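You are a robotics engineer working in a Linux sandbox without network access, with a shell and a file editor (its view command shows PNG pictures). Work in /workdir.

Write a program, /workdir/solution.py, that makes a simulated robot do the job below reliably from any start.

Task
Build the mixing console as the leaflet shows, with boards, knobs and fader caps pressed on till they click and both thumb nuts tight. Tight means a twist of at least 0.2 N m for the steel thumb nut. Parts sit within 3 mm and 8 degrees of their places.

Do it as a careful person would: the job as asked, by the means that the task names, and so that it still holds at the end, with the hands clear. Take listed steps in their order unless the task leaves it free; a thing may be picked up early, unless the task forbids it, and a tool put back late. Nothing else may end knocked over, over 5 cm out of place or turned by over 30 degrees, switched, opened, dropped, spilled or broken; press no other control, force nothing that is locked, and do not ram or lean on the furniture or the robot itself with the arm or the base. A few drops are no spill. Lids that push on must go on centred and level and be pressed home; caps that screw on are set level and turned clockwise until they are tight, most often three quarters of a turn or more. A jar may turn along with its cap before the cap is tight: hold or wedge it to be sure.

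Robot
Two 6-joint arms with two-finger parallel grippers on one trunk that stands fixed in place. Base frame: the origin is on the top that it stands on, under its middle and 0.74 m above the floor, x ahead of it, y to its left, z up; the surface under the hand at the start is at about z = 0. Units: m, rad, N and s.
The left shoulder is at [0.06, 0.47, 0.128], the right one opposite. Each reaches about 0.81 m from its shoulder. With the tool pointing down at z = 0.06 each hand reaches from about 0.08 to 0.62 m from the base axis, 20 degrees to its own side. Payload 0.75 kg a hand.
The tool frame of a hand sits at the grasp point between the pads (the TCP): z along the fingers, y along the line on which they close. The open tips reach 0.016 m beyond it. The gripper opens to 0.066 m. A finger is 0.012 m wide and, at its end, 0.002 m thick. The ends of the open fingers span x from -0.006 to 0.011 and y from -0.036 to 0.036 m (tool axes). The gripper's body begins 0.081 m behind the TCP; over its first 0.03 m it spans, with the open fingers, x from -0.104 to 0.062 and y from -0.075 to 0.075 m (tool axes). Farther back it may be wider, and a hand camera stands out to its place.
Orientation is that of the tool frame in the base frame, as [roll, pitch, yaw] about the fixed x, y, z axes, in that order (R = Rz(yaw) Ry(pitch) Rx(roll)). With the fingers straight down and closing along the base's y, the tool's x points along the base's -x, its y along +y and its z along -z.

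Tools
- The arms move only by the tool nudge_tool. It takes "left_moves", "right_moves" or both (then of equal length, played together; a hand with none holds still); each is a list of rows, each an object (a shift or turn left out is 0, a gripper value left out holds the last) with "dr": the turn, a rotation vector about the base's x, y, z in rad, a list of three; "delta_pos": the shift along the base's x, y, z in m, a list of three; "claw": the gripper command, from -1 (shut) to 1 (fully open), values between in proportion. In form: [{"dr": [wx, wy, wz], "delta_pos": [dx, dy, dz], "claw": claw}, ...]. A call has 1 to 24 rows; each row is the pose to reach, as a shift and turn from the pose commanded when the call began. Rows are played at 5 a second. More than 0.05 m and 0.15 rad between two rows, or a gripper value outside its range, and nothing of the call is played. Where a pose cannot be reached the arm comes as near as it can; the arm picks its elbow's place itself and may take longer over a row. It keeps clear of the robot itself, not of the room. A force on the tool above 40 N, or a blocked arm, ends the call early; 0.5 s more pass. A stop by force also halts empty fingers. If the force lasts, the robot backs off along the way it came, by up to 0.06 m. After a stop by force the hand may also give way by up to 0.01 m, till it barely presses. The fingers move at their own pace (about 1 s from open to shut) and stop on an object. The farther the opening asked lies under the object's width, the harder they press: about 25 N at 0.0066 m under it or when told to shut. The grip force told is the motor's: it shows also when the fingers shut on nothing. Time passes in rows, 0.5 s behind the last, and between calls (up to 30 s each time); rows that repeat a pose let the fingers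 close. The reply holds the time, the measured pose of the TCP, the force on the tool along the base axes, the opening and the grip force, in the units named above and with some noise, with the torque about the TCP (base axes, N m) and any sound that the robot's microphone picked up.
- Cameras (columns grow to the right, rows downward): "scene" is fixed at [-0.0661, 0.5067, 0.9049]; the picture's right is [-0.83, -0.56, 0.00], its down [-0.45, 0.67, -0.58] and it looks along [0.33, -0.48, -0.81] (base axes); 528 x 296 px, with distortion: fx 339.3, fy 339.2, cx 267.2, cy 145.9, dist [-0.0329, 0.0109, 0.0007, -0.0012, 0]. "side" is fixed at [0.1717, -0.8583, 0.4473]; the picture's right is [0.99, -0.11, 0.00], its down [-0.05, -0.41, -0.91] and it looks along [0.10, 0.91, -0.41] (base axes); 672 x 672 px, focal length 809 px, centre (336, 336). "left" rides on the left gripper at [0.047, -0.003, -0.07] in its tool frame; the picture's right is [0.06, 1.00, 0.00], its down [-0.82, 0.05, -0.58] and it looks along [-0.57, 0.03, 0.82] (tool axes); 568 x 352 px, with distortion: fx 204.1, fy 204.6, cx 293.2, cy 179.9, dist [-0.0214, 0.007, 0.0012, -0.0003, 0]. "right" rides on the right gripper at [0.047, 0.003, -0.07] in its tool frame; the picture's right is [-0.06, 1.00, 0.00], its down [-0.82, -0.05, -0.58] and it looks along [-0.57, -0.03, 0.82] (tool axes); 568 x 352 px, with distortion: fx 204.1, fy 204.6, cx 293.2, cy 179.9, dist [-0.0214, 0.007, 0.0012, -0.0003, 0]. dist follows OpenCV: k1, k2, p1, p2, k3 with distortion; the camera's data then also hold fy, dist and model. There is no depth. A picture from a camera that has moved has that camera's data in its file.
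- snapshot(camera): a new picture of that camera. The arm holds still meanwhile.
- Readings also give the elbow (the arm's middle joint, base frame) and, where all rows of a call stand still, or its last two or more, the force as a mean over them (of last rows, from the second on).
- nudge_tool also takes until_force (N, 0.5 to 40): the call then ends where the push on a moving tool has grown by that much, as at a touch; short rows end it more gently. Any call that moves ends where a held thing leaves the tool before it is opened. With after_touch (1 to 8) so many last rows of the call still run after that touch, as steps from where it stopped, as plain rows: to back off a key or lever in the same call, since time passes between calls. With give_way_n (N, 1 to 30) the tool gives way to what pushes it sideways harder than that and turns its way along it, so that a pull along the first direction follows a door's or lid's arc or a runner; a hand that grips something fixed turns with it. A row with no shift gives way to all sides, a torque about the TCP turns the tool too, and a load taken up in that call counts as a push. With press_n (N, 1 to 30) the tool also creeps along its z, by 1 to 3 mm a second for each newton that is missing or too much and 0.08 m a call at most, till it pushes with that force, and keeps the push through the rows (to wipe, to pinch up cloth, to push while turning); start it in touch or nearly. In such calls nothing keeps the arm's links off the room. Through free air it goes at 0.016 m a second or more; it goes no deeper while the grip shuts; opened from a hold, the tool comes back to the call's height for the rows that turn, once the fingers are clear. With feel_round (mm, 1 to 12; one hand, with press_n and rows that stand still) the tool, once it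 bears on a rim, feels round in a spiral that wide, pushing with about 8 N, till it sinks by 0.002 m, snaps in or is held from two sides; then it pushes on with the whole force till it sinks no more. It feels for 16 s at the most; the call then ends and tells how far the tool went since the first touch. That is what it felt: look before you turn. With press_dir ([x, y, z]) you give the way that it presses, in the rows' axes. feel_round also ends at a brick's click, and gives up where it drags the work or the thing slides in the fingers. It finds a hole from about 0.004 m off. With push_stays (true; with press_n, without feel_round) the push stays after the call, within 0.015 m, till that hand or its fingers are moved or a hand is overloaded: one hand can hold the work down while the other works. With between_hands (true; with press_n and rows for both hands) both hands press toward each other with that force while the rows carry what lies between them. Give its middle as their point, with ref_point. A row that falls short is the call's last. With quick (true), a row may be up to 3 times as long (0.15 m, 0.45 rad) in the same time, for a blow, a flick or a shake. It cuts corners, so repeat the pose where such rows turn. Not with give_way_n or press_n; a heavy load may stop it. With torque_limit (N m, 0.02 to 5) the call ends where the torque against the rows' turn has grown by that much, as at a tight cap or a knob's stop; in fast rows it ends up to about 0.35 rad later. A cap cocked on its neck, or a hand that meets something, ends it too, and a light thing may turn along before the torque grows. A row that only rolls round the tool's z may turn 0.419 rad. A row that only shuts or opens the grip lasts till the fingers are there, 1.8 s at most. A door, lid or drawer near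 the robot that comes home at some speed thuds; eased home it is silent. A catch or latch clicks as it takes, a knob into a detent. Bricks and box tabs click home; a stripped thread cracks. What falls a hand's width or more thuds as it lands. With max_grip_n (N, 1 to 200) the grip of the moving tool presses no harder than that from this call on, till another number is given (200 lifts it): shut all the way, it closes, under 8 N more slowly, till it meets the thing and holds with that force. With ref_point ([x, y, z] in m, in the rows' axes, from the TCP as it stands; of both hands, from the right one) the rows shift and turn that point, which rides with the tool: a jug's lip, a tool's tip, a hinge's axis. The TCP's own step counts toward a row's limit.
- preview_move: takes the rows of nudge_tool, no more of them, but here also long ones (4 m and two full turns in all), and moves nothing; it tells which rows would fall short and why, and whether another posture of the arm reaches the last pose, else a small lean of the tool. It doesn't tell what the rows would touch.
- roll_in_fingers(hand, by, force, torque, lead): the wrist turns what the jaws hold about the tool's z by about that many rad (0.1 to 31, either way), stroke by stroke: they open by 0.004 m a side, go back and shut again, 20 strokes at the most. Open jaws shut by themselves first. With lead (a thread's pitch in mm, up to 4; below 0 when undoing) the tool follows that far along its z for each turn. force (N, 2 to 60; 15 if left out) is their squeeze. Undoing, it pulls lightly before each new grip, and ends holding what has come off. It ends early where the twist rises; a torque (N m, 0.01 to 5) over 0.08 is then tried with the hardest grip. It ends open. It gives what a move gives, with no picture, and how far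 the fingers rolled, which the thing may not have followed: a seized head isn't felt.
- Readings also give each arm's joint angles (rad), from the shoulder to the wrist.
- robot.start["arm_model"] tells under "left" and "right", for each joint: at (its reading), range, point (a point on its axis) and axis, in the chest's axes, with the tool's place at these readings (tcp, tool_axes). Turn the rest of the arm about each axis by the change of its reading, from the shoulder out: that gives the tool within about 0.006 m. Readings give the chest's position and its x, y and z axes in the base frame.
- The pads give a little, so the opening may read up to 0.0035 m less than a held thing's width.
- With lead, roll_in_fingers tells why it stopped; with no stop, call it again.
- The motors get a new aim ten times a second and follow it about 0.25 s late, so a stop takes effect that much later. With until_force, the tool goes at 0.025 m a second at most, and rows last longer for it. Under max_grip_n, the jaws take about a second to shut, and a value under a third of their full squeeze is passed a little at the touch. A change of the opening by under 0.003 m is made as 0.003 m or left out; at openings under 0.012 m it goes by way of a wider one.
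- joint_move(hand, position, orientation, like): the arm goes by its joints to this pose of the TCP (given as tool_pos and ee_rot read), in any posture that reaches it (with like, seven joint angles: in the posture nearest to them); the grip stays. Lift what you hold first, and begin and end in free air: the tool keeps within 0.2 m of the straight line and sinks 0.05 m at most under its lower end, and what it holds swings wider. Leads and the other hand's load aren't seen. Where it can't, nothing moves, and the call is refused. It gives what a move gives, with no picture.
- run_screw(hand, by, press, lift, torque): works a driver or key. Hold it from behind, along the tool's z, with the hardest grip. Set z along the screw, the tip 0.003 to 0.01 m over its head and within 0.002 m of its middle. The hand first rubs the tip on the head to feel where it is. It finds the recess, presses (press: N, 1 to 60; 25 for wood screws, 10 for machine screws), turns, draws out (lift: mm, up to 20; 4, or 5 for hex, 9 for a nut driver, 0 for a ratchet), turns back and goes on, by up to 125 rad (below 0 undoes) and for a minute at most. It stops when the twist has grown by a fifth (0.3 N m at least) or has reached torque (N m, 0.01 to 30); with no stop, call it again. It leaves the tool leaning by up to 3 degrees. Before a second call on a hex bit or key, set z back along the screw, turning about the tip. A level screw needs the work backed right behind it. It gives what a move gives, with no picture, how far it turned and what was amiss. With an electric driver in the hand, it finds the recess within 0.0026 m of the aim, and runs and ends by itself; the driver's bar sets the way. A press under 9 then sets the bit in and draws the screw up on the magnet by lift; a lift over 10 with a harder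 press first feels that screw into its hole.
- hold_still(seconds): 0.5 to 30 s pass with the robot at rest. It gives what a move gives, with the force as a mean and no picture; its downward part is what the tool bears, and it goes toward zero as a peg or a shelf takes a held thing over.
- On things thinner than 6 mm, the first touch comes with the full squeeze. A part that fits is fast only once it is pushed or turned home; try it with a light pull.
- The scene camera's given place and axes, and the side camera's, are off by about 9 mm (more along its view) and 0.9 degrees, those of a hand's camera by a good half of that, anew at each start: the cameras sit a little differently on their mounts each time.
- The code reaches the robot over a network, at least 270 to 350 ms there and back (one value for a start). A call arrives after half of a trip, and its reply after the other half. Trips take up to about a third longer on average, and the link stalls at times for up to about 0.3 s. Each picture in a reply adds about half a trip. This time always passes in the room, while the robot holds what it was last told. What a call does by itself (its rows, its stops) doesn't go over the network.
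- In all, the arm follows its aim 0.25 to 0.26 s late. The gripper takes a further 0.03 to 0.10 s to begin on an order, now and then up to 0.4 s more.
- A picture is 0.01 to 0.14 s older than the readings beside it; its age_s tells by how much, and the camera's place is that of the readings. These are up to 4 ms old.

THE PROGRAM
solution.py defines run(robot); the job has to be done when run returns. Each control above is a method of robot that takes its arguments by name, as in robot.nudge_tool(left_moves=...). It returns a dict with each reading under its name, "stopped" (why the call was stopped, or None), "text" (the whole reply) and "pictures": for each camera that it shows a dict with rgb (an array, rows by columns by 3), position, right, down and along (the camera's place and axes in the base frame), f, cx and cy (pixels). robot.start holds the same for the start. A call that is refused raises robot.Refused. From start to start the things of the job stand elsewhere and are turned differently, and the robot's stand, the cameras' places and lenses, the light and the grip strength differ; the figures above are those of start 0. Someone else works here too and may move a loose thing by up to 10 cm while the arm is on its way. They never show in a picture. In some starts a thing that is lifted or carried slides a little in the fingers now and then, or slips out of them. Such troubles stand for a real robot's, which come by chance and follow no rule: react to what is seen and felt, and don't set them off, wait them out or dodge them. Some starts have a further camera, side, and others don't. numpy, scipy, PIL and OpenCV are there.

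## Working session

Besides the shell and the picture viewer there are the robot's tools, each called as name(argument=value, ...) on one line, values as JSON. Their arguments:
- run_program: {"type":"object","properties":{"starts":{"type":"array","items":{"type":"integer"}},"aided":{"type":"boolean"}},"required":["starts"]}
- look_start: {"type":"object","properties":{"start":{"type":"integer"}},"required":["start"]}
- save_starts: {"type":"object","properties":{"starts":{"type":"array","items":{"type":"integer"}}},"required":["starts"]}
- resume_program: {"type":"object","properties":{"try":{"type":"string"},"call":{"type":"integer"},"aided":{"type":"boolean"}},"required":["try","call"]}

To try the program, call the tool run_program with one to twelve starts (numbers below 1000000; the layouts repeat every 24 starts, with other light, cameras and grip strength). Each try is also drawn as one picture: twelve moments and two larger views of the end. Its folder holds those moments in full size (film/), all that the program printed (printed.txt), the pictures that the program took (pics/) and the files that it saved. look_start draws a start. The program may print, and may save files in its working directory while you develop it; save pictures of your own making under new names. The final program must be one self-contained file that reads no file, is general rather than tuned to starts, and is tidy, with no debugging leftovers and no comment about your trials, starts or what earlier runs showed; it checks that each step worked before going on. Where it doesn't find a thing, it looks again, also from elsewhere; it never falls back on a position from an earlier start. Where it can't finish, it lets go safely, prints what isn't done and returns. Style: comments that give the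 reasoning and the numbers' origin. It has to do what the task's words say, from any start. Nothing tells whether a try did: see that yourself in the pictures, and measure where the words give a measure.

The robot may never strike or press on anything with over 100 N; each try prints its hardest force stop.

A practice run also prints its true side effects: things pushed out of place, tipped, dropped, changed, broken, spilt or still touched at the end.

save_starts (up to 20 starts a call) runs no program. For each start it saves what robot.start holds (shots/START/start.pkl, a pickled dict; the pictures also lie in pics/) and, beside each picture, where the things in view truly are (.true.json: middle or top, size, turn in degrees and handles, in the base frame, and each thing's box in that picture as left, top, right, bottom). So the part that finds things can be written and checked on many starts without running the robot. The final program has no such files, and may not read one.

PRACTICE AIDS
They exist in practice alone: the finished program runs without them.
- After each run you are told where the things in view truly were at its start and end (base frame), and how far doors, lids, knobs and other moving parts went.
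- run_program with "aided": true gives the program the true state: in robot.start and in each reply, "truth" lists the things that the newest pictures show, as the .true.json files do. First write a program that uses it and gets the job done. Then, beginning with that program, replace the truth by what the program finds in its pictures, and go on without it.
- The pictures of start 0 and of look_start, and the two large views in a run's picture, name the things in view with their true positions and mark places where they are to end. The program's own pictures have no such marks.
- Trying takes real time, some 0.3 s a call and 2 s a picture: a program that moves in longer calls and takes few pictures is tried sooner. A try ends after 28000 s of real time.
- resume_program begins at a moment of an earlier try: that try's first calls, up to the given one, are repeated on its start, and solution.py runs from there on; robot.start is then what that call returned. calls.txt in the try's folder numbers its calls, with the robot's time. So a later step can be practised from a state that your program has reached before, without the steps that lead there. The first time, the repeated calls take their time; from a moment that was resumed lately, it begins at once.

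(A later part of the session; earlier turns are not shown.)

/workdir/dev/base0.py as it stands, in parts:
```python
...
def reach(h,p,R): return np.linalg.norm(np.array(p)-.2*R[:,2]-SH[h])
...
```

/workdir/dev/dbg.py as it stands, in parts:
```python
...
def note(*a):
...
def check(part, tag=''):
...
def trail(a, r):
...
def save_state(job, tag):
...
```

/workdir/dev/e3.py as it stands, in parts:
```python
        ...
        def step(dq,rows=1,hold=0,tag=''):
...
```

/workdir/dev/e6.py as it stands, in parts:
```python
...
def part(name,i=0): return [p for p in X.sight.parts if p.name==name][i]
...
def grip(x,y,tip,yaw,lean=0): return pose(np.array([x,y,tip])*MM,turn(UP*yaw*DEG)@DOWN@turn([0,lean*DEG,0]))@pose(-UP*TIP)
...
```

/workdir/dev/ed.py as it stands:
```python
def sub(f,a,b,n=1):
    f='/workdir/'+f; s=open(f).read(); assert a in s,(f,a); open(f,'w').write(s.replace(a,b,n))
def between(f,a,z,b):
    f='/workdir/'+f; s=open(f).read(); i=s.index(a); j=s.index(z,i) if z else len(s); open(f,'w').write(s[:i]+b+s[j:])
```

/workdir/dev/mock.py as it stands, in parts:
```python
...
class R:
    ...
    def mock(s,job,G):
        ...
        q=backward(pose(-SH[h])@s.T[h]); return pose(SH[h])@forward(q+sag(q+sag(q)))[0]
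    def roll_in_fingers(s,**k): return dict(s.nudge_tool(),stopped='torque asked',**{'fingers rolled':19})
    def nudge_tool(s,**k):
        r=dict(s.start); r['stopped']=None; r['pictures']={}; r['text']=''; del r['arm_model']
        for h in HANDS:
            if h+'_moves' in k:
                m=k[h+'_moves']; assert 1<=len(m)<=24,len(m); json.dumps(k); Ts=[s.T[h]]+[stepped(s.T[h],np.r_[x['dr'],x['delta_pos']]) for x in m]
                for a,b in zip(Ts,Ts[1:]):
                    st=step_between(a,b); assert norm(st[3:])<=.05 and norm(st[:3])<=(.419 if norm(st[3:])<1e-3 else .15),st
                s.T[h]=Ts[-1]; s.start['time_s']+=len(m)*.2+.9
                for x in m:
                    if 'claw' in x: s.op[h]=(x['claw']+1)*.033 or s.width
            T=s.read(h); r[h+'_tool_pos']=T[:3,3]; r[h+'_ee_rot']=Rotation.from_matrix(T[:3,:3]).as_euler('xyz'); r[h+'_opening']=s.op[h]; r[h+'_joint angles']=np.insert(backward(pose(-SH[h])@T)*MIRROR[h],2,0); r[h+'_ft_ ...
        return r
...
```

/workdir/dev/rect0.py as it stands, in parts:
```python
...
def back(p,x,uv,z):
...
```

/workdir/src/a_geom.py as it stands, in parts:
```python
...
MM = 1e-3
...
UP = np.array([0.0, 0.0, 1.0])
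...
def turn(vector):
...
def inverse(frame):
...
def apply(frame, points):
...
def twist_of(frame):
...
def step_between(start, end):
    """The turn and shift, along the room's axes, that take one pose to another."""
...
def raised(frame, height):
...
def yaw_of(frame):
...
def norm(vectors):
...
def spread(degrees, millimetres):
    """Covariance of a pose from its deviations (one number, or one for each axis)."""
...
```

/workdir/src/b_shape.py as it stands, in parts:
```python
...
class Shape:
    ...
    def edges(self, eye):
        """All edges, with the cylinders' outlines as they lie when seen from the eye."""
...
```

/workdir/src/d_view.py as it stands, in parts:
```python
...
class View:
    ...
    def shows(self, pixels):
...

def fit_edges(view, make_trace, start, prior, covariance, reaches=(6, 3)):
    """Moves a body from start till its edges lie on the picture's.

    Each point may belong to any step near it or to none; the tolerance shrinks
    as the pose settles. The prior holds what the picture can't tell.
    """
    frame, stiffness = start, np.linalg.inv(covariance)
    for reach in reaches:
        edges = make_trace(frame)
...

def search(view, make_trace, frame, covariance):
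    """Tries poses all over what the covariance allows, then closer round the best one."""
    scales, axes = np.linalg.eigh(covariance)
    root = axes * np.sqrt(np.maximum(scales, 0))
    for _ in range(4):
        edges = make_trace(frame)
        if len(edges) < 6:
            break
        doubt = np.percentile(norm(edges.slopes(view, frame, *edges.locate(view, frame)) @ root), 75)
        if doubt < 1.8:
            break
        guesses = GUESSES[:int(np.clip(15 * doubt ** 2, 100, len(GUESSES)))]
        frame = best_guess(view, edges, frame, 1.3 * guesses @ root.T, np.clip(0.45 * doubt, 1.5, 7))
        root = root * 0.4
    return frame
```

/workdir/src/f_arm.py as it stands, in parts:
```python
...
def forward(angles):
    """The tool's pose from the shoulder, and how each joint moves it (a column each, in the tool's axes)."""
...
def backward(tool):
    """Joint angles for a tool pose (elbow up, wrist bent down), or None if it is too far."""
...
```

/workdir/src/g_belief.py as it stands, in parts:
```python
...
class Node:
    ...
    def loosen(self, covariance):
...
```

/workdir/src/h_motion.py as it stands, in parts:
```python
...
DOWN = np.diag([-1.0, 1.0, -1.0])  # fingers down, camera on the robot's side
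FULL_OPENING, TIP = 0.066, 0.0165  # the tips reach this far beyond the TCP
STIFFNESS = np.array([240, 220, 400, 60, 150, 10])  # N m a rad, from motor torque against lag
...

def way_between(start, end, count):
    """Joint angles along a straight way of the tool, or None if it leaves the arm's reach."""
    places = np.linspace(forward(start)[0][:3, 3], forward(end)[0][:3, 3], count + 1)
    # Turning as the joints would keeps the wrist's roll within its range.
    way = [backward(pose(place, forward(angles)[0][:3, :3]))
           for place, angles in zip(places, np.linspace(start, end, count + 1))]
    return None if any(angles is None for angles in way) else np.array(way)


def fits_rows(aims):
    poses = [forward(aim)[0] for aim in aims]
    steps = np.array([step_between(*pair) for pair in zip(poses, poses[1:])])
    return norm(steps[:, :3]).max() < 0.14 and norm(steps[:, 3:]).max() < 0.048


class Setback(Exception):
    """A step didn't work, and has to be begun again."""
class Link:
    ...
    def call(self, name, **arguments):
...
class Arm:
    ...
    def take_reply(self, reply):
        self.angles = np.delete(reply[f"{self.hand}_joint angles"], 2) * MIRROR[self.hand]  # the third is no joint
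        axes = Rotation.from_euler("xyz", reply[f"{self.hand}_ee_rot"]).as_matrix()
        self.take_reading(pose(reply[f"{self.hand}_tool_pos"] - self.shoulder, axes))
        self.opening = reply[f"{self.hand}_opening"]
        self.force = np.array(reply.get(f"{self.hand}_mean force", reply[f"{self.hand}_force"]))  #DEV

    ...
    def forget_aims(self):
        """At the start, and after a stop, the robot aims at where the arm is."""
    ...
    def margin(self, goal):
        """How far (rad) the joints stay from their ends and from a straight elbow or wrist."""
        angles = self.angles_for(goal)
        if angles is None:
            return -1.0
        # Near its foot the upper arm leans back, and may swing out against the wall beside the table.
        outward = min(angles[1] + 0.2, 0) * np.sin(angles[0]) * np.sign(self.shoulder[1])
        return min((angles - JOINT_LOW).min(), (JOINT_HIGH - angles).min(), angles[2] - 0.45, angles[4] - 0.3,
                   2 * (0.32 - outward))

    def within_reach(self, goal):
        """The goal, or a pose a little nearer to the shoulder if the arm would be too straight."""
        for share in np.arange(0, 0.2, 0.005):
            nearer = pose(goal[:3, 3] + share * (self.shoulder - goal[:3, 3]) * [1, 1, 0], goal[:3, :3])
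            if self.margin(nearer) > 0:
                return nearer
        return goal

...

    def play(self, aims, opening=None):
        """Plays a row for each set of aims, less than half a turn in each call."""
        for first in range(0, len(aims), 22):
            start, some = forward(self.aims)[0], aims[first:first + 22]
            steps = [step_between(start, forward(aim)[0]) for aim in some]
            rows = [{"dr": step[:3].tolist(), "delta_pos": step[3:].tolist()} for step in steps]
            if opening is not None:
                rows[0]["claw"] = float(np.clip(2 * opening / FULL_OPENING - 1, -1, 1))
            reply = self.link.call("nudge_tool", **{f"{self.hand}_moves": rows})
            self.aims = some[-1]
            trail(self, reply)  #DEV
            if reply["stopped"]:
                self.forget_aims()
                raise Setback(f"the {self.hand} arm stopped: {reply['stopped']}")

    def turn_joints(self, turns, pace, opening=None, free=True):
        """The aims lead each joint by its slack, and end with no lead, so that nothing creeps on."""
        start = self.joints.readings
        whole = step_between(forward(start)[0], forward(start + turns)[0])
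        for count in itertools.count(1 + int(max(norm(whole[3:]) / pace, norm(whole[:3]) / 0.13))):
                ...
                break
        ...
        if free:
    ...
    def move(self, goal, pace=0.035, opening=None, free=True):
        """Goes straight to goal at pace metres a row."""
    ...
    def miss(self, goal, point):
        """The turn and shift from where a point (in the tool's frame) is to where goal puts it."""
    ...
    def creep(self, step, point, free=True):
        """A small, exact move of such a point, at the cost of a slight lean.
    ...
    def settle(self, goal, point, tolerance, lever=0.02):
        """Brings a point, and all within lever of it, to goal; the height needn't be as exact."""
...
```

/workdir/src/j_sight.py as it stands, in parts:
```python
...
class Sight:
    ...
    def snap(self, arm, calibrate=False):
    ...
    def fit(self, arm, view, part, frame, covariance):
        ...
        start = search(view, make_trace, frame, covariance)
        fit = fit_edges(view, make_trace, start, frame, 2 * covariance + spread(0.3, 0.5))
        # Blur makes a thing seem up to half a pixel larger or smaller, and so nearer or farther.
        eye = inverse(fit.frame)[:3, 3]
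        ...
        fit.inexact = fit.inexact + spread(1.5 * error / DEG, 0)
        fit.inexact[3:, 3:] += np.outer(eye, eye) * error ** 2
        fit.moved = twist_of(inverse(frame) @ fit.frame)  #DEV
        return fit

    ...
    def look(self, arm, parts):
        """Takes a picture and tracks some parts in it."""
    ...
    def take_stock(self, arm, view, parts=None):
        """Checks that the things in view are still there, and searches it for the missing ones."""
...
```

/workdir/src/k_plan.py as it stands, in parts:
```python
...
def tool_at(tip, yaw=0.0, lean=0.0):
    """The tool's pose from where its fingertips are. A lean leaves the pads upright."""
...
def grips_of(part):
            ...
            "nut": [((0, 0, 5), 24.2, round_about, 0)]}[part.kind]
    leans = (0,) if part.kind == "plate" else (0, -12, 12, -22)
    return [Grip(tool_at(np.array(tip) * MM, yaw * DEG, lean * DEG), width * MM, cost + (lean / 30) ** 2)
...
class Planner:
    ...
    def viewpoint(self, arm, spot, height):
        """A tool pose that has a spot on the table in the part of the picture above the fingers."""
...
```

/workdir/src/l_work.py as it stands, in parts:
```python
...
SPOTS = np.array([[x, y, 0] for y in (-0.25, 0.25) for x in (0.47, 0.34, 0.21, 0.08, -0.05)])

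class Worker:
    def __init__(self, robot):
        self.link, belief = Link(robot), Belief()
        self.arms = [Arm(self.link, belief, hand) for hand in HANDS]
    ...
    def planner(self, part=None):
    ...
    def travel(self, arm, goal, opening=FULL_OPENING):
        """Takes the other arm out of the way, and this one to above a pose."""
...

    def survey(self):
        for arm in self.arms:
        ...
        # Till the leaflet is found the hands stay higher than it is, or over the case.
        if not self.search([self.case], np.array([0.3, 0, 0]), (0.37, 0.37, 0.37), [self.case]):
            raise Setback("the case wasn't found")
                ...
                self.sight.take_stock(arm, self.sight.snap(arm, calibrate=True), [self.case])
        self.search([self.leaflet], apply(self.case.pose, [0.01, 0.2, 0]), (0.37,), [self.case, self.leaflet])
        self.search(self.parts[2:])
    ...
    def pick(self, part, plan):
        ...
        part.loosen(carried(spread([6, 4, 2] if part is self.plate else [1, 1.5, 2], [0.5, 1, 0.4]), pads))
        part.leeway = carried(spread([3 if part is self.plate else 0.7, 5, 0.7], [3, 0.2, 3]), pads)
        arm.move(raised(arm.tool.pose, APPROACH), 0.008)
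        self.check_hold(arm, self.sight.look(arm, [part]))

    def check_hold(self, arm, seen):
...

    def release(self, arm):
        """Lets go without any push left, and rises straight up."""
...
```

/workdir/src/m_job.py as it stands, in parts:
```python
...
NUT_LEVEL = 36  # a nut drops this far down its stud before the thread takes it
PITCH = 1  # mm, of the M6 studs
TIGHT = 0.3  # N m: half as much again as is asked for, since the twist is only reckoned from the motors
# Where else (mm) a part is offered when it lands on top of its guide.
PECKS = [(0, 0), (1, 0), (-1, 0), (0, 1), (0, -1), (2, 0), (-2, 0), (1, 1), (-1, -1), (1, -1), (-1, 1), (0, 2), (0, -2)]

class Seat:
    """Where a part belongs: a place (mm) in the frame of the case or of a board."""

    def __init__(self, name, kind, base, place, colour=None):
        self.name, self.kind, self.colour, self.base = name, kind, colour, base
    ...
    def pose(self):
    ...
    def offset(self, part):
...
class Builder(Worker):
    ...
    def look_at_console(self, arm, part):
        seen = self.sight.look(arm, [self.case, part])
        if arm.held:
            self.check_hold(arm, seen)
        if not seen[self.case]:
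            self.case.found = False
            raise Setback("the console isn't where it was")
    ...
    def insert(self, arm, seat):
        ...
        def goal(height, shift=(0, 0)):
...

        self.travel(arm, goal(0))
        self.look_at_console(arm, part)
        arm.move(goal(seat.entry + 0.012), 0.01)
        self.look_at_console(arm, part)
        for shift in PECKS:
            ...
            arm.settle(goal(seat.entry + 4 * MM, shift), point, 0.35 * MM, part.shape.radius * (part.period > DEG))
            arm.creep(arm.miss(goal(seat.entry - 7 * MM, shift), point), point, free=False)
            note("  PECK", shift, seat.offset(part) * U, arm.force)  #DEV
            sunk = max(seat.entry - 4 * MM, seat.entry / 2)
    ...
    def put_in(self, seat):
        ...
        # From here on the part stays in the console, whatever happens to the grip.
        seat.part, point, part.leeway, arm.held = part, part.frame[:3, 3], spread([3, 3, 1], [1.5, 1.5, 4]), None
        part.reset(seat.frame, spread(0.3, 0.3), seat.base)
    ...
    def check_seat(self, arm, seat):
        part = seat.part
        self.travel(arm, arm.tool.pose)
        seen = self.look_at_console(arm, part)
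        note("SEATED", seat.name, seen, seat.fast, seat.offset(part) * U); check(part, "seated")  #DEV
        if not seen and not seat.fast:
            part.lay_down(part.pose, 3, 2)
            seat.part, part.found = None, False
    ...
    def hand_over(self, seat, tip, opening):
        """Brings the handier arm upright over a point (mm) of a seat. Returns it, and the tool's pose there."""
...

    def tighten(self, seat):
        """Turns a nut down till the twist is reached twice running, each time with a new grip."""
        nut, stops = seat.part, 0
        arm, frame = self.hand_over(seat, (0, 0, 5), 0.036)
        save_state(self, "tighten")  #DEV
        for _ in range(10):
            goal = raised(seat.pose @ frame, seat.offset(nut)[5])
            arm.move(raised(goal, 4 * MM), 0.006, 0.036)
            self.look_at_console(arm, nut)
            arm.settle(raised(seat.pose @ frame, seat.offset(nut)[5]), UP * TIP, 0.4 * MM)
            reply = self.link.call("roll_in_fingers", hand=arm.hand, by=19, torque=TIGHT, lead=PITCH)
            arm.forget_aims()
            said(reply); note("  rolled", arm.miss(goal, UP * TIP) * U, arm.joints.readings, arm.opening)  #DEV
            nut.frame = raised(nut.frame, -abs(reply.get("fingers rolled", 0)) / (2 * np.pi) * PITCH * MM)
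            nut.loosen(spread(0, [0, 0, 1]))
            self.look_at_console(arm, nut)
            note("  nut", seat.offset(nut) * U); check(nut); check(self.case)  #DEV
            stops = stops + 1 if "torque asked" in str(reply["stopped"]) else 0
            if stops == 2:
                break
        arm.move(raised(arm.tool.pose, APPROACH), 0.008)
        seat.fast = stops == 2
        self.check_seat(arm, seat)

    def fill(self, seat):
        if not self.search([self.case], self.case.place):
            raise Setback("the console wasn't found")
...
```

```bash
cd /workdir/dev && python3 - <<'E'
from ed import *
f='src/h_motion.py'
sub(f,'''        # Near its foot the upper arm leans back, and may swing out against the wall beside the table.
        outward = min(angles[1] + 0.2, 0) *''','''        # Near its foot the upper arm leans back. A wall may stand right beside the foot, so
        # it mustn't lean out sideways beyond the foot's rim.
        outward = min(angles[1], 0) *''')
between(f,'def way_between','def fits_rows','''def way_between(start, end, count):
    """Joint angles along a way of the tool that curves round the shoulder, or None if it leaves the reach."""
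    ends = [forward(angles)[0][:3, 3] for angles in (start, end)]
    way = []
    for (out, bearing, up), angles in zip(np.linspace(*[(np.hypot(x, y), np.arctan2(y, x), z) for x, y, z in ends], count + 1),
                                          np.linspace(start, end, count + 1)):
        # Turning as the joints would keeps the wrist's roll within its range.
        way.append(backward(pose(turn(UP * bearing) @ [out, 0, up], forward(angles)[0][:3, :3])))
    return None if any(angles is None for angles in way) else np.array(way)


''')
sub(f,'''        """The goal, or a pose a little nearer to the shoulder if the arm would be too straight."""
        for share in np.arange(0, 0.2, 0.005):
            nearer = pose(goal[:3, 3] + share * (self.shoulder - goal[:3, 3]) * [1, 1, 0], goal[:3, :3])
            if self.margin(nearer) > 0:
                return nearer
''','''        """The goal, or a pose a little nearer or farther if the arm would be too straight or too bent."""
        out = (goal[:3, 3] - self.shoulder) * [1, 1, 0]
        for shift in sorted(np.arange(-40, 41) * 2.5 * MM, key=abs):
            other = pose(goal[:3, 3] + shift * out / norm(out), goal[:3, :3])
            if self.margin(other) > 0:
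                return other
''')
between(f,'    def play(','    def turn_joints','''    def send(self, steps, opening=None, **options):
        """One call, with a row for each step. Tells why it was stopped, if it was."""
        rows = [{"dr": step[:3].tolist(), "delta_pos": step[3:].tolist()} for step in steps]
        if opening is not None:
            rows[0]["claw"] = float(np.clip(2 * opening / FULL_OPENING - 1, -1, 1))
        reply = self.link.call("nudge_tool", **{f"{self.hand}_moves": rows}, **options)
        trail(self, reply)  #DEV
        if reply["stopped"]:
            self.forget_aims()
        return reply["stopped"]

    def play(self, aims, opening=None):
        """Plays a row for each set of aims, less than half a turn in each call."""
        for first in range(0, len(aims), 22):
            start, some = forward(self.aims)[0], aims[first:first + 22]
            self.aims = some[-1]
            stop = self.send([step_between(start, forward(aim)[0]) for aim in some], opening)
            if stop:
                raise Setback(f"the {self.hand} arm stopped: {stop}")

    def roll(self, angle, pace, opening, **options):
        """Sets the fingers, then turns the last joint alone. Tells whether a torque limit ended that."""
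        axis = forward(self.aims)[0][:3, 2]
        angles = np.linspace(0, angle, int(abs(angle) / pace) + 2)
        self.aims = self.aims + np.eye(6)[5] * angle
        stop = self.send([np.r_[axis * part, 0, 0, 0] for part in angles], opening, **options)
        note("  ROLL", angle, self.joints.readings[5], "lag", (self.aims - self.joints.readings)[5] * 1e3, "twist", self.twist, self.force, self.opening * 1e3, self.tool.pose[:3, 3] * 1e3)  #DEV
        if stop and "torque" not in stop:
            raise Setback(f"the {self.hand} arm stopped: {stop}")
        return bool(stop)

''')
sub(f,'''        self.force = np.array(''','''        self.twist = -axes[:, 2] @ reply[f"{self.hand}_ft_torque"]  # against a clockwise roll
        self.force = np.array(''')
f='src/j_sight.py'
sub(f,'''        fit = fit_edges(view, make_trace, start, frame, 2 * covariance + spread(0.3, 0.5))
''','''        # A wide reach mends a poor start, but may lure a good one to other edges.
        fit = max((fit_edges(view, make_trace, start, frame, 2 * covariance + spread(0.3, 0.5), reaches)
                   for reaches in ((6, 3), (2, 2))), key=lambda fit: fit.share)
''')
sub(f,'''        fit.inexact[3:, 3:] += np.outer(eye, eye) * error ** 2
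''','''        # A held part shows the same error in picture after picture, so each counts for less.
        fit.inexact[3:, 3:] += np.outer(eye, eye) * error ** 2 * (6 if part is arm.held else 1)
''')
sub(f,'''        fit.moved = twist_of(inverse(frame) @ fit.frame)  #DEV
''','''        fit.moved = twist_of(inverse(frame) @ fit.frame); part.last = arm.camera.frame[:3, :3] @ (fit.frame - frame)[:3, 3] * 1e3  #DEV
''')
sub('src/d_view.py',"covariance, reaches=(6, 3)):","covariance, reaches):")
f='src/l_work.py'
between(f,'    def search(','    def survey','''    def search(self, wanted, near=None, height=0.27, only=None):
        """Looks from spot after spot, each round from other places, till the wanted things are found."""
        for wider, farther, higher in ((1, 0, 0), (1.5, 0.045, 0.02), (0.4, 0.09, 0.05)):
            spots = SPOTS * [1, wider, 1] + [farther, 0, 0]
            if near is not None:
                close = near * [1, 1, 0] + np.outer((farther / 2, 0.11, -0.11), [1, 0, 0])
                spots = np.vstack([close, spots[np.argsort(norm(spots - near))]])
            for spot in spots:
                if all(part.found for part in wanted):
                    return True
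                arm = min(self.arms, key=lambda arm: norm(arm.shoulder - spot))
                tool = self.planner().viewpoint(arm, spot, height + higher)
                note("SEARCH", spot * 100, height, tool is not None, [p.name for p in wanted if not p.found][:6])  #DEV
                if tool is not None:
                    self.travel(arm, tool)
                    self.sight.take_stock(arm, self.sight.snap(arm), only)
        return all(part.found for part in wanted)

''')
sub(f,"(0.37, 0.37, 0.37), [self.case]","HIGH_VIEW, [self.case]")
sub(f,"(0.37,), [self.case, self.leaflet]","HIGH_VIEW, [self.case, self.leaflet]")
sub(f,'''

class Worker:''','''HIGH_VIEW = 0.37  # from there the whole case shows, and the fingers clear the leaflet


class Worker:''')
sub(f,"0.7, 5, 0.7], [3, 0.2, 3]), pads)","0.7, 5, 0.7], [1, 0.2, 3]), pads)")
f='src/m_job.py'
sub(f,"self.search([self.case], self.case.place)","self.search([self.case], self.case.place, HIGH_VIEW)")
sub(f,'''        if arm.held:
            self.check_hold(arm, seen)
        if not seen[self.case]:
''','''        if arm.held:
            self.check_hold(arm, None)  # against the dark case a part's edges are too faint to go by
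        if seen[self.case] is False:
''')
sub(f,'''        self.travel(arm, goal(0))
        self.look_at_console(arm, part)
        arm.move(goal(seat.entry + 0.012), 0.01)
''','''        if part is self.plate:
            # It hides the case, so first it is held too far across: then the case's end shows.
            across = 0.5 * (seat.pose - goal(0))[:3, 3] * [1, 1, 0]
            self.travel(arm, pose(across) @ goal(0))
            self.look_at_console(arm, part)
        self.travel(arm, goal(0))
        self.look_at_console(arm, part)
        arm.move(goal(seat.entry + 0.012), 0.01)
''')
between(f,'PECKS = ','\n\n\nclass Seat','''PECKS = 0.8 * np.array([(0, 0), (1, 0), (-1, 0), (0, 1), (0, -1), (1, 1), (-1, -1), (1, -1), (-1, 1),
                        (2, 0), (-2, 0), (0, 2), (0, -2)])''')
sub(f,'note("  PECK", shift, seat.offset(part) * U, arm.force)  #DEV','note("  PECK", part.kind, shift, before, seat.offset(part) * U, arm.tool.pose[:3, :2].T @ ((part.place - seat.pose[:3, 3]) * [1e3, 1e3, 0]))  #DEV')
sub(f,'''            arm.creep(arm.miss(goal(seat.entry - 7''','''            before = arm.tool.pose[:3, :2].T @ ((part.place - seat.pose[:3, 3]) * [1e3, 1e3, 0])  #DEV
            arm.creep(arm.miss(goal(seat.entry - 7''')
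between(f,'    def tighten(','    def fill','''    def tighten(self, seat):
        """Spins a nut down with a light grip, which slips before the case can turn along; then twists it tight."""
        nut, snug = seat.part, False
        arm, frame = self.hand_over(seat, (0, 0, 5), NUT_CLEAR)
        save_state(self, "tighten")  #DEV
        arm.move(raised(seat.pose @ frame, 5 * MM), 0.006)
        for _ in range(16):
            arm.roll(-STROKE / 2 - arm.joints.readings[5], 0.4, NUT_CLEAR)
            self.look_at_console(arm, nut)
            note("  nut", seat.offset(nut) * U); check(nut); check(self.case)  #DEV
            tip = apply(seat.pose, UP * (seat.offset(nut)[5] + 4.5 * MM))
            arm.settle(tool_at(tip, yaw_of(arm.tool.pose[:3, :3] @ DOWN)), UP * TIP, 0.4 * MM)
            before = arm.joints.readings[5]
            if snug:
                if arm.roll(0.8, 0.04, 0, torque_limit=TIGHT):
                    for _ in range(3): arm.roll(0.015, 0.04, None)  #DEV
                    seat.fast = True
                    break
            else:
                snug = arm.roll(STROKE, 0.4, NUT_LIGHT, torque_limit=0.1) or arm.twist > 0.12
            nut.frame = raised(nut.frame, (before - arm.joints.readings[5]) / (2 * np.pi) * PITCH)
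            nut.loosen(spread(0, [0, 0, 0.3]))
        self.release(arm)
        self.check_seat(arm, seat)

''')
between(f,'PITCH = 1','# Where else','''PITCH = 1 * MM  # of the M6 studs
STROKE = 5.0  # rad: the last joint has 6.1
NUT_CLEAR, NUT_LIGHT = 0.036, 0.0215  # openings round the 24 mm nut: free of it, and pressing with 10 N
TIGHT = 0.3  # N m: half as much again as is asked for, since the twist is only reckoned from the motors
''')
sub(f,'''        if not seen and not seat.fast:
''','''        part.leeway = None
        if not seen and not seat.fast:
''')
E
cd .. && grep tighten states.txt | tail -8; cat runs/015_start5/calls.txt | sed -n 279,288p
```

```text
[743.5, null, "/workdir/runs/014_start2", 405, "tighten"]
[554.7, null, "/workdir/runs/015_start5", 285, "tighten"]
[959.2, null, "/workdir/runs/015_start5", 345, "tighten"]
[1447.6, null, "/workdir/runs/015_start5", 431, "tighten"]
[1579.1, null, "/workdir/runs/015_start5", 481, "tighten"]
279 545.4 s nudge_tool
280 547.3 s nudge_tool
281 547.7 s snapshot
282 551.6 s nudge_tool
283 552.0 s snapshot
284 554.7 s nudge_tool
285 555.0 s snapshot
286 558.0 s nudge_tool
287 558.4 s snapshot
288 560.5 s nudge_tool
```

```bash
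cd /workdir/dev && python3 - <<'E'
from ed import *
f='src/m_job.py'
sub(f,"seat.part, point, part.leeway, arm.held = part, part.frame[:3, 3], spread([3, 3, 1], [1.5, 1.5, 4]), None","seat.part, point, part.leeway, arm.held = part, part.frame[:3, 3], None, None")
sub(f,'''        self.travel(arm, arm.tool.pose)
        seen =''','''        self.travel(arm, arm.tool.pose)
        part.leeway = spread([3, 3, 1], [1.5, 1.5, 4])
        seen =''')
E
cd .. && ls runs/015_start5/st | tr '\n' ' '; ./mk '{"state":"/workdir/runs/015_start5/st/281.pk","stop_at":"red board'"'"'s knob","limit":1}'; cat cfg.json
```

```text
127.pk 159.pk 188.pk 217.pk 246.pk 281.pk 285.pk 335.pk 341.pk 345.pk 425.pk 431.pk 449.pk 476.pk 48.pk 481.pk 563.pk 598.pk 632.pk 658.pk 685.pk 76.pk {"state":"/workdir/runs/015_start5/st/281.pk","stop_at":"red board's knob","limit":1}
```

resume_program(try="015_start5", call=281, aided=true)

```text
start 5: the program ran to its end; ended at 754 s after 92 calls; force stops 0; side effects: mx nut1 is still touched; picture: runs/016_start5/film.png
truly, at the start (base frame, m): console case middle [0.29, 0.045, 0.024], turned -92.0 degrees; needle meter middle [0.419, -0.321, 0.011], turned -112.0 degrees; faceplate middle [0.252, 0.343, 0.014], turned -95.0 degrees; red channel board middle [0.234, -0.212, 0.016], turned -97.0 degrees; yellow channel board middle [0.229, -0.148, 0.016], turned -88.0 degrees; green channel board middle [0.215, -0.278, 0.016], turned -81.0 degrees; blue channel board middle [0.259, -0.354, 0.016], turned -75.0 degrees; steel thumb nut middle [0.408, -0.154, 0.007], turned -89.0 degrees; steel thumb nut middle [0.463, -0.179, 0.007], turned -66.0 degrees; red fader cap middle [0.321, -0.17, 0.007], turned -107.0 degrees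; console knob middle [0.413, 0.151, 0.009], turned -89.0 degrees; yellow fader cap middle [0.464, -0.24, 0.007], turned -89.0 degrees; console knob middle [0.439, 0.366, 0.009], turned -78.0 degrees; green fader cap middle [0.371, -0.114, 0.007], turned -87.0 degrees; console knob middle [0.399, 0.212, 0.009], turned -85.0 degrees; blue fader cap middle [0.371, -0.257, 0.007], turned -121.0 degrees
truly, at the end (base frame, m): console case middle [0.29, 0.044, 0.024], turned -91.0 degrees; needle meter middle [0.348, 0.043, 0.017], turned -91.0 degrees; faceplate middle [0.29, 0.045, 0.042], turned -91.0 degrees; red channel board middle [0.273, 0.105, 0.028], turned -91.0 degrees; yellow channel board middle [0.272, 0.065, 0.028], turned -91.0 degrees; green channel board middle [0.271, 0.025, 0.028], turned -91.0 degrees; blue channel board middle [0.27, -0.015, 0.028], turned -91.0 degrees; steel thumb nut middle [0.23, -0.054, 0.037], turned -76.0 degrees; steel thumb nut middle [0.351, 0.145, 0.079], turned -6.0 degrees; red fader cap middle [0.321, -0.17, 0.007], turned -107.0 degrees; console knob middle [0.413, 0.151, 0.009], turned -89.0 degrees; yellow fader cap middle [0.464, -0.24, 0.007], turned -89.0 degrees; console knob middle [0.439, 0.366, 0.009], turned -78.0 degrees; green fader cap middle [0.371, -0.114, 0.007], turned -87.0 degrees; console knob middle [0.399, 0.212, 0.009], turned -85.0 degrees; blue fader cap middle [0.371, -0.257, 0.007], turned -121.0 degrees
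CRASH dark case a part's edges are too faint to go by
    ~~~~~~~~~~~~~~~^^^^^^^^^^^
  File "solution.py", line 1630, in check_hold
    if arm.opening < 0.5 * part.grip.width or seen[part] is False:
                                              ~~~~^^^^^^
TypeError: 'NoneType' object is not subscriptable
```

```bash
cd /workdir; W=190 ./nt 16.5 280 365 'ROLL|SAID|nut \[|CHECK  nut|SEATED' | head -60; ./nt 16.5 280 365 'settle' | wc -l
```

```text
287 ROLL -2.71 -2.48 lag -16.55 twist -0.01 [0. -1. -1.2] 35.7 [235.5 -58. 61.4]
288 nut [0. -0. -0. -0.1 -0.2 -0.]
288 CHECK nut est [235.6 -57.1 43.] true-est [-6.6 4.1 0.] yaw 27.85 -54.0 tilt 0.02 0
291 ROLL 5.0 2.5 lag 16.16 twist 0.01 [1.4 4.2 -0.4] 25.0 [235.4 -56.5 57.3]
292 ROLL -5.0 -2.47 lag -17.48 twist 0.02 [0.1 -0.7 0.9] 35.9 [236.3 -57.1 58.2]
293 nut [-0. -0. -0. -0.1 -0.2 -0.8]
293 CHECK nut est [235.6 -57.1 42.2] true-est [-6.6 4.1 -0.2] yaw 27.85 21.0 tilt 0.02 0
295 ROLL 5.0 2.52 lag 14.26 twist 0.03 [0.6 1.8 -0.4] 24.4 [235.6 -57.1 55.3]
296 ROLL -5.02 -2.48 lag -10.06 twist -0.01 [-0.4 -1.6 -1.6] 36.3 [235.8 -56.8 55.8]
297 nut [-0.1 -0. -0. -0. -0.2 -1.6]
297 CHECK nut est [235.7 -57.2 41.5] true-est [-5.7 3.2 -0.5] yaw 27.86 94.0 tilt 0.07 0
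301 ROLL 5.0 2.51 lag 14.7 twist -0.01 [1.9 4.2 0.1] 25.0 [235.2 -57. 56.1]
302 ROLL -5.01 -2.47 lag -12.19 twist 0.0 [-0.1 -0.9 -0.9] 35.9 [235.9 -57.4 56.3]
303 nut [-0.1 -0. -0. -0. -0.3 -2.4]
303 CHECK nut est [235.8 -57.2 40.7] true-est [-5.8 3.2 0.3] yaw 27.86 170.0 tilt 0.12 0
305 ROLL 5.0 2.51 lag 16.99 twist 0.01 [2.6 3.7 0.3] 24.4 [235.3 -56.9 54.5]
306 ROLL -5.01 -2.47 lag -15.25 twist 0.03 [0.2 -0.6 -0.3] 36.3 [235.6 -57.5 54.8]
307 nut [-0.1 -0.1 -0. 0. -0.3 -3.1]
307 CHECK nut est [235.8 -57.2 39.9] true-est [-5.8 3.2 0.1] yaw 27.87 -116.0 tilt 0.15 0
308 ROLL 5.0 2.5 lag 13.84 twist 0.01 [1.6 1.7 0.5] 25.0 [235.3 -57.1 54.4]
309 ROLL -5.0 -2.47 lag -15.04 twist 0.0 [-0.4 -1.5 -0.5] 35.9 [236. -56.6 55.8]
310 nut [-0.2 -0.1 -0. 0. -0.3 -3.9]
310 CHECK nut est [235.8 -57.2 39.1] true-est [-5.8 3.2 -0.1] yaw 27.87 -41.0 tilt 0.18 0
314 ROLL 5.0 2.51 lag 11.88 twist -0.01 [0.9 2.1 -0.4] 24.4 [235.5 -57. 52.2]
315 ROLL -5.01 -2.47 lag -13.8 twist -0.04 [-1.1 -1. 0.] 36.3 [235.5 -57. 52.9]
316 nut [-0.2 -0.1 -0. 0. -0.3 -4.7]
316 CHECK nut est [235.9 -57.2 38.4] true-est [-5.9 3.2 -0.4] yaw 27.88 33.0 tilt 0.21 0
322 ROLL 5.0 2.51 lag 15.31 twist 0.07 [-1.2 -3. 0.5] 25.0 [235.2 -57.3 52.1]
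323 ROLL -5.01 -2.47 lag -15.45 twist 0.02 [0.3 -0.3 -0.9] 35.9 [235.6 -57.1 52.5]
324 nut [-0.2 -0.1 -0. 0.1 -0.3 -5.5]
324 CHECK nut est [235.9 -57.2 37.6] true-est [-5.9 3.2 -0.6] yaw 27.88 107.0 tilt 0.26 0
325 SAID stopped in row 11 (right hand): the torque grew by the amount asked; the commanded pose is now the measured one | stopped in row 11 (right hand): the torque grew by the amount asked
325 ROLL 5.0 0.66 lag 0.0 twist -0.18 [-1.2 -2. 0.] 24.8 [234.2 -58.1 52.3]
326 ROLL -3.16 -2.52 lag 18.34 twist -0.02 [-0.6 -0.1 -0.1] 36.3 [235.2 -57.4 52.2]
327 nut [-0.2 -0.1 -0. 0.1 -0.3 -5.9]
327 CHECK nut est [235.9 -57.2 37.2] true-est [-5.9 3.2 -0.2] yaw 27.89 -75.0 tilt 0.25 0
331 SAID stopped in row 8 (right hand): the torque grew by the amount asked; the commanded pose is now the measured one | stopped in row 8 (right hand): the torque grew by the amount asked; 
331 ROLL 0.8 -2.34 lag 0.0 twist 0.02 [-0.6 -3.8 0.3] 24.4 [236.8 -56.7 52.2]
332 ROLL 0.01 -2.34 lag 15.3 twist 0.08 [-1.5 -3.9 -0.3] 24.4 [236.9 -56.8 52.2]
333 ROLL 0.01 -2.34 lag 27.71 twist 0.21 [1. -0.8 -0.1] 24.4 [236.9 -56.8 52.2]
334 ROLL 0.01 -2.32 lag 30.06 twist 0.37 [-0.4 -2.2 -0.2] 24.4 [236.9 -56.9 52.2]
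340 SEATED front thumb nut True True [-0.2 -0.1 -0. 0.1 -0.3 -5.8]
351 PUT DOWN nut [160. -40.]
29
```

```bash
cd /workdir/dev && python3 - <<'E'
from ed import *
f='src/m_job.py'
sub(f,'''        if arm.held:
            self.check_hold(arm, None)  # against the dark case a part's edges are too faint to go by
''','''        if arm.held:
            self.check_hold(arm)
''')
sub(f,'''                if arm.roll(0.8, 0.04, 0, torque_limit=TIGHT):
                    for _ in range(3): arm.roll(0.015, 0.04, None)  #DEV
                    seat.fast = True
                    break
''','''                snug = arm.roll(0.5, 0.04, 0, torque_limit=1.5 * TIGHT)
                # As a check the joint's spring is wound up to that twist again: the nut has to stand it.
                arm.roll(1.8 * TIGHT / STIFFNESS[5], 0.02, None)
                seat.fast = snug and arm.twist > 1.2 * TIGHT
                if seat.fast:
                    break
''')
sub(f,"TIGHT = 0.3  # N m: half as much again as is asked for, since the twist is only reckoned from the motors","TIGHT = 0.2  # N m, as asked; more is applied, since the twist is only reckoned from the motor")
f='src/l_work.py'
between(f,'        self.check_hold(arm, self.sight.look','    def release','''        seen = self.sight.look(arm, [part])[part]
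        self.check_hold(arm)
        if seen is False:
            raise Setback(f"the {part.name} isn't in the fingers as it should be")

    def check_hold(self, arm):
        part = arm.held
        note("  inhand", part.kind, twist_of(part.frame @ part.grip.frame) * U, part.last, arm.opening * 1e3); check(part, "held")  #DEV
        if arm.opening < 0.5 * part.grip.width:
            raise Setback(f"the {part.name} has left the fingers")

''')
f='dev/mock.py'
sub(f,"r['stopped']=None;","r['stopped']='torque' if 'torque_limit' in k else None;")
sub(f,"    def roll_in_fingers(s,**k): return dict(s.nudge_tool(),stopped='torque asked',**{'fingers rolled':19})\n","")
E
cd .. && ./mk && cd dev && (python3 mock.py 0 1 2 3 4 5 6 7 8 9 10 11 > /tmp/m1.txt & python3 mock.py 12 13 14 15 16 17 18 19 20 21 22 23 > /tmp/m2.txt; wait; cat /tmp/m1.txt /tmp/m2.txt | tr '\n' ' ' | sed 's/The console is built. */ok /g; s/routes \([0-9]*\)/r\1\n/g')
```

```text
0 CRASH , line 1632, in check_hold     note("  inhand", part.kind, twist_of(part.frame @ part.grip.frame) * U, part.last, arm.opening * 1e3); check(part, "held")  #DEV                                                                             ^^^^^^^^^ AttributeError: 'Part' object has no attribute 'last'      [21 31s cpu 1 relays [] r0
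 1 CRASH , line 1632, in check_hold     note("  inhand", part.kind, twist_of(part.frame @ part.grip.frame) * U, part.last, arm.opening * 1e3); check(part, "held")  #DEV                                                                             ^^^^^^^^^ AttributeError: 'Part' object has no attribute 'last'      [21 31s cpu 1 relays [] r0
 2 CRASH , line 1632, in check_hold     note("  inhand", part.kind, twist_of(part.frame @ part.grip.frame) * U, part.last, arm.opening * 1e3); check(part, "held")  #DEV                                                                             ^^^^^^^^^ AttributeError: 'Part' object has no attribute 'last'      [21 32s cpu 1 relays [] r0
 3 CRASH , line 1632, in check_hold     note("  inhand", part.kind, twist_of(part.frame @ part.grip.frame) * U, part.last, arm.opening * 1e3); check(part, "held")  #DEV                                                                             ^^^^^^^^^ AttributeError: 'Part' object has no attribute 'last'      [21 31s cpu 1 relays [] r0
 4 CRASH , line 1632, in check_hold     note("  inhand", part.kind, twist_of(part.frame @ part.grip.frame) * U, part.last, arm.opening * 1e3); check(part, "held")  #DEV                                                                             ^^^^^^^^^ AttributeError: 'Part' object has no attribute 'last'      [21 32s cpu 1 relays [] r0
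 5 CRASH , line 1632, in check_hold     note("  inhand", part.kind, twist_of(part.frame @ part.grip.frame) * U, part.last, arm.opening * 1e3); check(part, "held")  #DEV                                                                             ^^^^^^^^^ AttributeError: 'Part' object has no attribute 'last'      [21 33s cpu 1 relays [] r0
 6 CRASH , line 1632, in check_hold     note("  inhand", part.kind, twist_of(part.frame @ part.grip.frame) * U, part.last, arm.opening * 1e3); check(part, "held")  #DEV                                                                             ^^^^^^^^^ AttributeError: 'Part' object has no attribute 'last'      [21 33s cpu 1 relays [] r0
 7 CRASH , line 1632, in check_hold     note("  inhand", part.kind, twist_of(part.frame @ part.grip.frame) * U, part.last, arm.opening * 1e3); check(part, "held")  #DEV                                                                             ^^^^^^^^^ AttributeError: 'Part' object has no attribute 'last'      [21 32s cpu 1 relays [] r0
 8 CRASH , line 1632, in check_hold     note("  inhand", part.kind, twist_of(part.frame @ part.grip.frame) * U, part.last, arm.opening * 1e3); check(part, "held")  #DEV                                                                             ^^^^^^^^^ AttributeError: 'Part' object has no attribute 'last'      [21 33s cpu 1 relays [] r0
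 9 CRASH , line 1632, in check_hold     note("  inhand", part.kind, twist_of(part.frame @ part.grip.frame) * U, part.last, arm.opening * 1e3); check(part, "held")  #DEV                                                                             ^^^^^^^^^ AttributeError: 'Part' object has no attribute 'last'      [21 32s cpu 1 relays [] r0
 10 CRASH , line 1632, in check_hold     note("  inhand", part.kind, twist_of(part.frame @ part.grip.frame) * U, part.last, arm.opening * 1e3); check(part, "held")  #DEV                                                                             ^^^^^^^^^ AttributeError: 'Part' object has no attribute 'last'      [21 32s cpu 1 relays [] r0
 11 CRASH , line 1632, in check_hold     note("  inhand", part.kind, twist_of(part.frame @ part.grip.frame) * U, part.last, arm.opening * 1e3); check(part, "held")  #DEV                                                                             ^^^^^^^^^ AttributeError: 'Part' object has no attribute 'last'      [21 31s cpu 1 relays [] r0
 12 CRASH , line 1632, in check_hold     note("  inhand", part.kind, twist_of(part.frame @ part.grip.frame) * U, part.last, arm.opening * 1e3); check(part, "held")  #DEV                                                                             ^^^^^^^^^ AttributeError: 'Part' object has no attribute 'last'      [21 33s cpu 1 relays [] r0
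 13 CRASH , line 1632, in check_hold     note("  inhand", part.kind, twist_of(part.frame @ part.grip.frame) * U, part.last, arm.opening * 1e3); check(part, "held")  #DEV                                                                             ^^^^^^^^^ AttributeError: 'Part' object has no attribute 'last'      [22 36s cpu 1 relays [] r0
 14 CRASH , line 1632, in check_hold     note("  inhand", part.kind, twist_of(part.frame @ part.grip.frame) * U, part.last, arm.opening * 1e3); check(part, "held")  #DEV                                                                             ^^^^^^^^^ AttributeError: 'Part' object has no attribute 'last'      [21 31s cpu 1 relays [] r0
 15 CRASH , line 1632, in check_hold     note("  inhand", part.kind, twist_of(part.frame @ part.grip.frame) * U, part.last, arm.opening * 1e3); check(part, "held")  #DEV                                                                             ^^^^^^^^^ AttributeError: 'Part' object has no attribute 'last'      [21 32s cpu 1 relays [] r0
 16 CRASH , line 1632, in check_hold     note("  inhand", part.kind, twist_of(part.frame @ part.grip.frame) * U, part.last, arm.opening * 1e3); check(part, "held")  #DEV                                                                             ^^^^^^^^^ AttributeError: 'Part' object has no attribute 'last'      [21 32s cpu 1 relays [] r0
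 17 CRASH , line 1632, in check_hold     note("  inhand", part.kind, twist_of(part.frame @ part.grip.frame) * U, part.last, arm.opening * 1e3); check(part, "held")  #DEV                                                                             ^^^^^^^^^ AttributeError: 'Part' object has no attribute 'last'      [21 32s cpu 1 relays [] r0
 18 CRASH , line 1632, in check_hold     note("  inhand", part.kind, twist_of(part.frame @ part.grip.frame) * U, part.last, arm.opening * 1e3); check(part, "held")  #DEV                                                                             ^^^^^^^^^ AttributeError: 'Part' object has no attribute 'last'      [21 32s cpu 1 relays [] r0
 19 CRASH , line 1632, in check_hold     note("  inhand", part.kind, twist_of(part.frame @ part.grip.frame) * U, part.last, arm.opening * 1e3); check(part, "held")  #DEV                                                                             ^^^^^^^^^ AttributeError: 'Part' object has no attribute 'last'      [21 32s cpu 1 relays [] r0
 20 CRASH , line 1632, in check_hold     note("  inhand", part.kind, twist_of(part.frame @ part.grip.frame) * U, part.last, arm.opening * 1e3); check(part, "held")  #DEV                                                                             ^^^^^^^^^ AttributeError: 'Part' object has no attribute 'last'      [21 32s cpu 1 relays [] r0
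 21 CRASH , line 1632, in check_hold     note("  inhand", part.kind, twist_of(part.frame @ part.grip.frame) * U, part.last, arm.opening * 1e3); check(part, "held")  #DEV                                                                             ^^^^^^^^^ AttributeError: 'Part' object has no attribute 'last'      [23 41s cpu 1 relays [] r0
 22 CRASH , line 1632, in check_hold     note("  inhand", part.kind, twist_of(part.frame @ part.grip.frame) * U, part.last, arm.opening * 1e3); check(part, "held")  #DEV                                                                             ^^^^^^^^^ AttributeError: 'Part' object has no attribute 'last'      [21 32s cpu 1 relays [] r0
 23 CRASH , line 1632, in check_hold     note("  inhand", part.kind, twist_of(part.frame @ part.grip.frame) * U, part.last, arm.opening * 1e3); check(part, "held")  #DEV                                                                             ^^^^^^^^^ AttributeError: 'Part' object has no attribute 'last'      [24 41s cpu 1 relays [] r1
 
```

```bash
cd /workdir && echo "Part.last = None" >> dev/dbg.py && cat > mockall <<'E'
#!/bin/bash
cd /workdir/dev; python3 mock.py 0 1 2 3 4 5 6 7 8 9 10 11 > /tmp/m1.txt & python3 mock.py 12 13 14 15 16 17 18 19 20 21 22 23 > /tmp/m2.txt; wait
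cat /tmp/m1.txt /tmp/m2.txt | uniq | tr '\n' ' ' | sed -E "s/The console is built. */ok /g; s/ [0-9]+s cpu [0-9]+ relays//g; s/'//g; s/routes ([0-9]*)/r\1 |/g" | cut -c1-2500; echo
E
chmod +x mockall; ./mk; ./mockall
```

```text
0 ok [685 [rb, n] r0 | 1 ok [470 [] r1 | 2 ok [474 [] r2 | 3 ok [473 [] r0 | 4 ok [512 [rb, n] r3 | 5 ok [505 [rb, n] r0 | 6 ok [494 [n] r2 | 7 ok [468 [] r0 | 8 ok [473 [] r3 | 9 ok [520 [rb, n] r5 | 10 ok [473 [] r0 | 11 ok [466 [] r0 | 12 ok [490 [n] r0 | 13 ok [469 [] r1 | 14 ok [471 [] r0 | 15 ok [468 [] r0 | 16 ok [476 [] r3 | 17 ok [476 [] r1 | 18 ok [466 [] r0 | 19 ok [507 [rb, n] r1 | 20 ok [506 [n] r7 | 21 ok [474 [] r0 | 22 ok [471 [] r2 | 23 Setback: no arm can take the yellow cap to its place. Setback: no arm can take the yellow cap to its place. Not done: yellow fader cap.     [454 [] r4 | 
```

```bash
cd /workdir && sed -i 's/else (0, -12, 12, -22)$/else (0, -12, 12, -22, 22)/' src/k_plan.py && ./mk && cd dev && python3 mock.py 23 && grep PLAN /tmp/m_start23/notes.txt | cut -c1-110 | tail -12
```

```text
23 The console is built.
    [486 846s cpu 17 relays [] routes 5
[116 196s] PLAN blue board 0.06 left open 26.0 grip 0.0 margin 0.44 0.64 None
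[142 240s] PLAN plate 0.04 right open 24.5 grip 0.0 margin 0.39 0.64 None
[170 285s] PLAN nut 0.02 left open 38.2 grip 0.0 margin 0.57 0.64 None
[214 361s] PLAN nut 0.18 left open 38.2 grip 0.0 margin 0.5 0.28 None
[261 447s] PLAN knob 0.03 right open 32.0 grip 0.0 margin 0.61 0.64 None
[288 493s] PLAN knob 0.02 right open 32.0 grip 0.0 margin 0.55 0.64 None
[314 536s] PLAN knob 0.22 right open 32.0 grip 0.16 margin 0.38 0.37 None
[344 590s] PLAN knob 0.67 right open 32.0 grip 0.54 margin 0.43 0.58 None
[372 640s] PLAN red cap 0.04 left open 27.8 grip 0.0 margin 0.52 0.46 None
[400 691s] PLAN yellow cap 1.06 left open 35.9 grip 0.69 margin 0.35 0.4 None
[430 748s] PLAN green cap 0.06 left open 27.8 grip 0.0 margin 0.47 0.64 None
[458 799s] PLAN blue cap 0.33 left open 35.9 grip 0.31 margin 0.44 0.64 None
```

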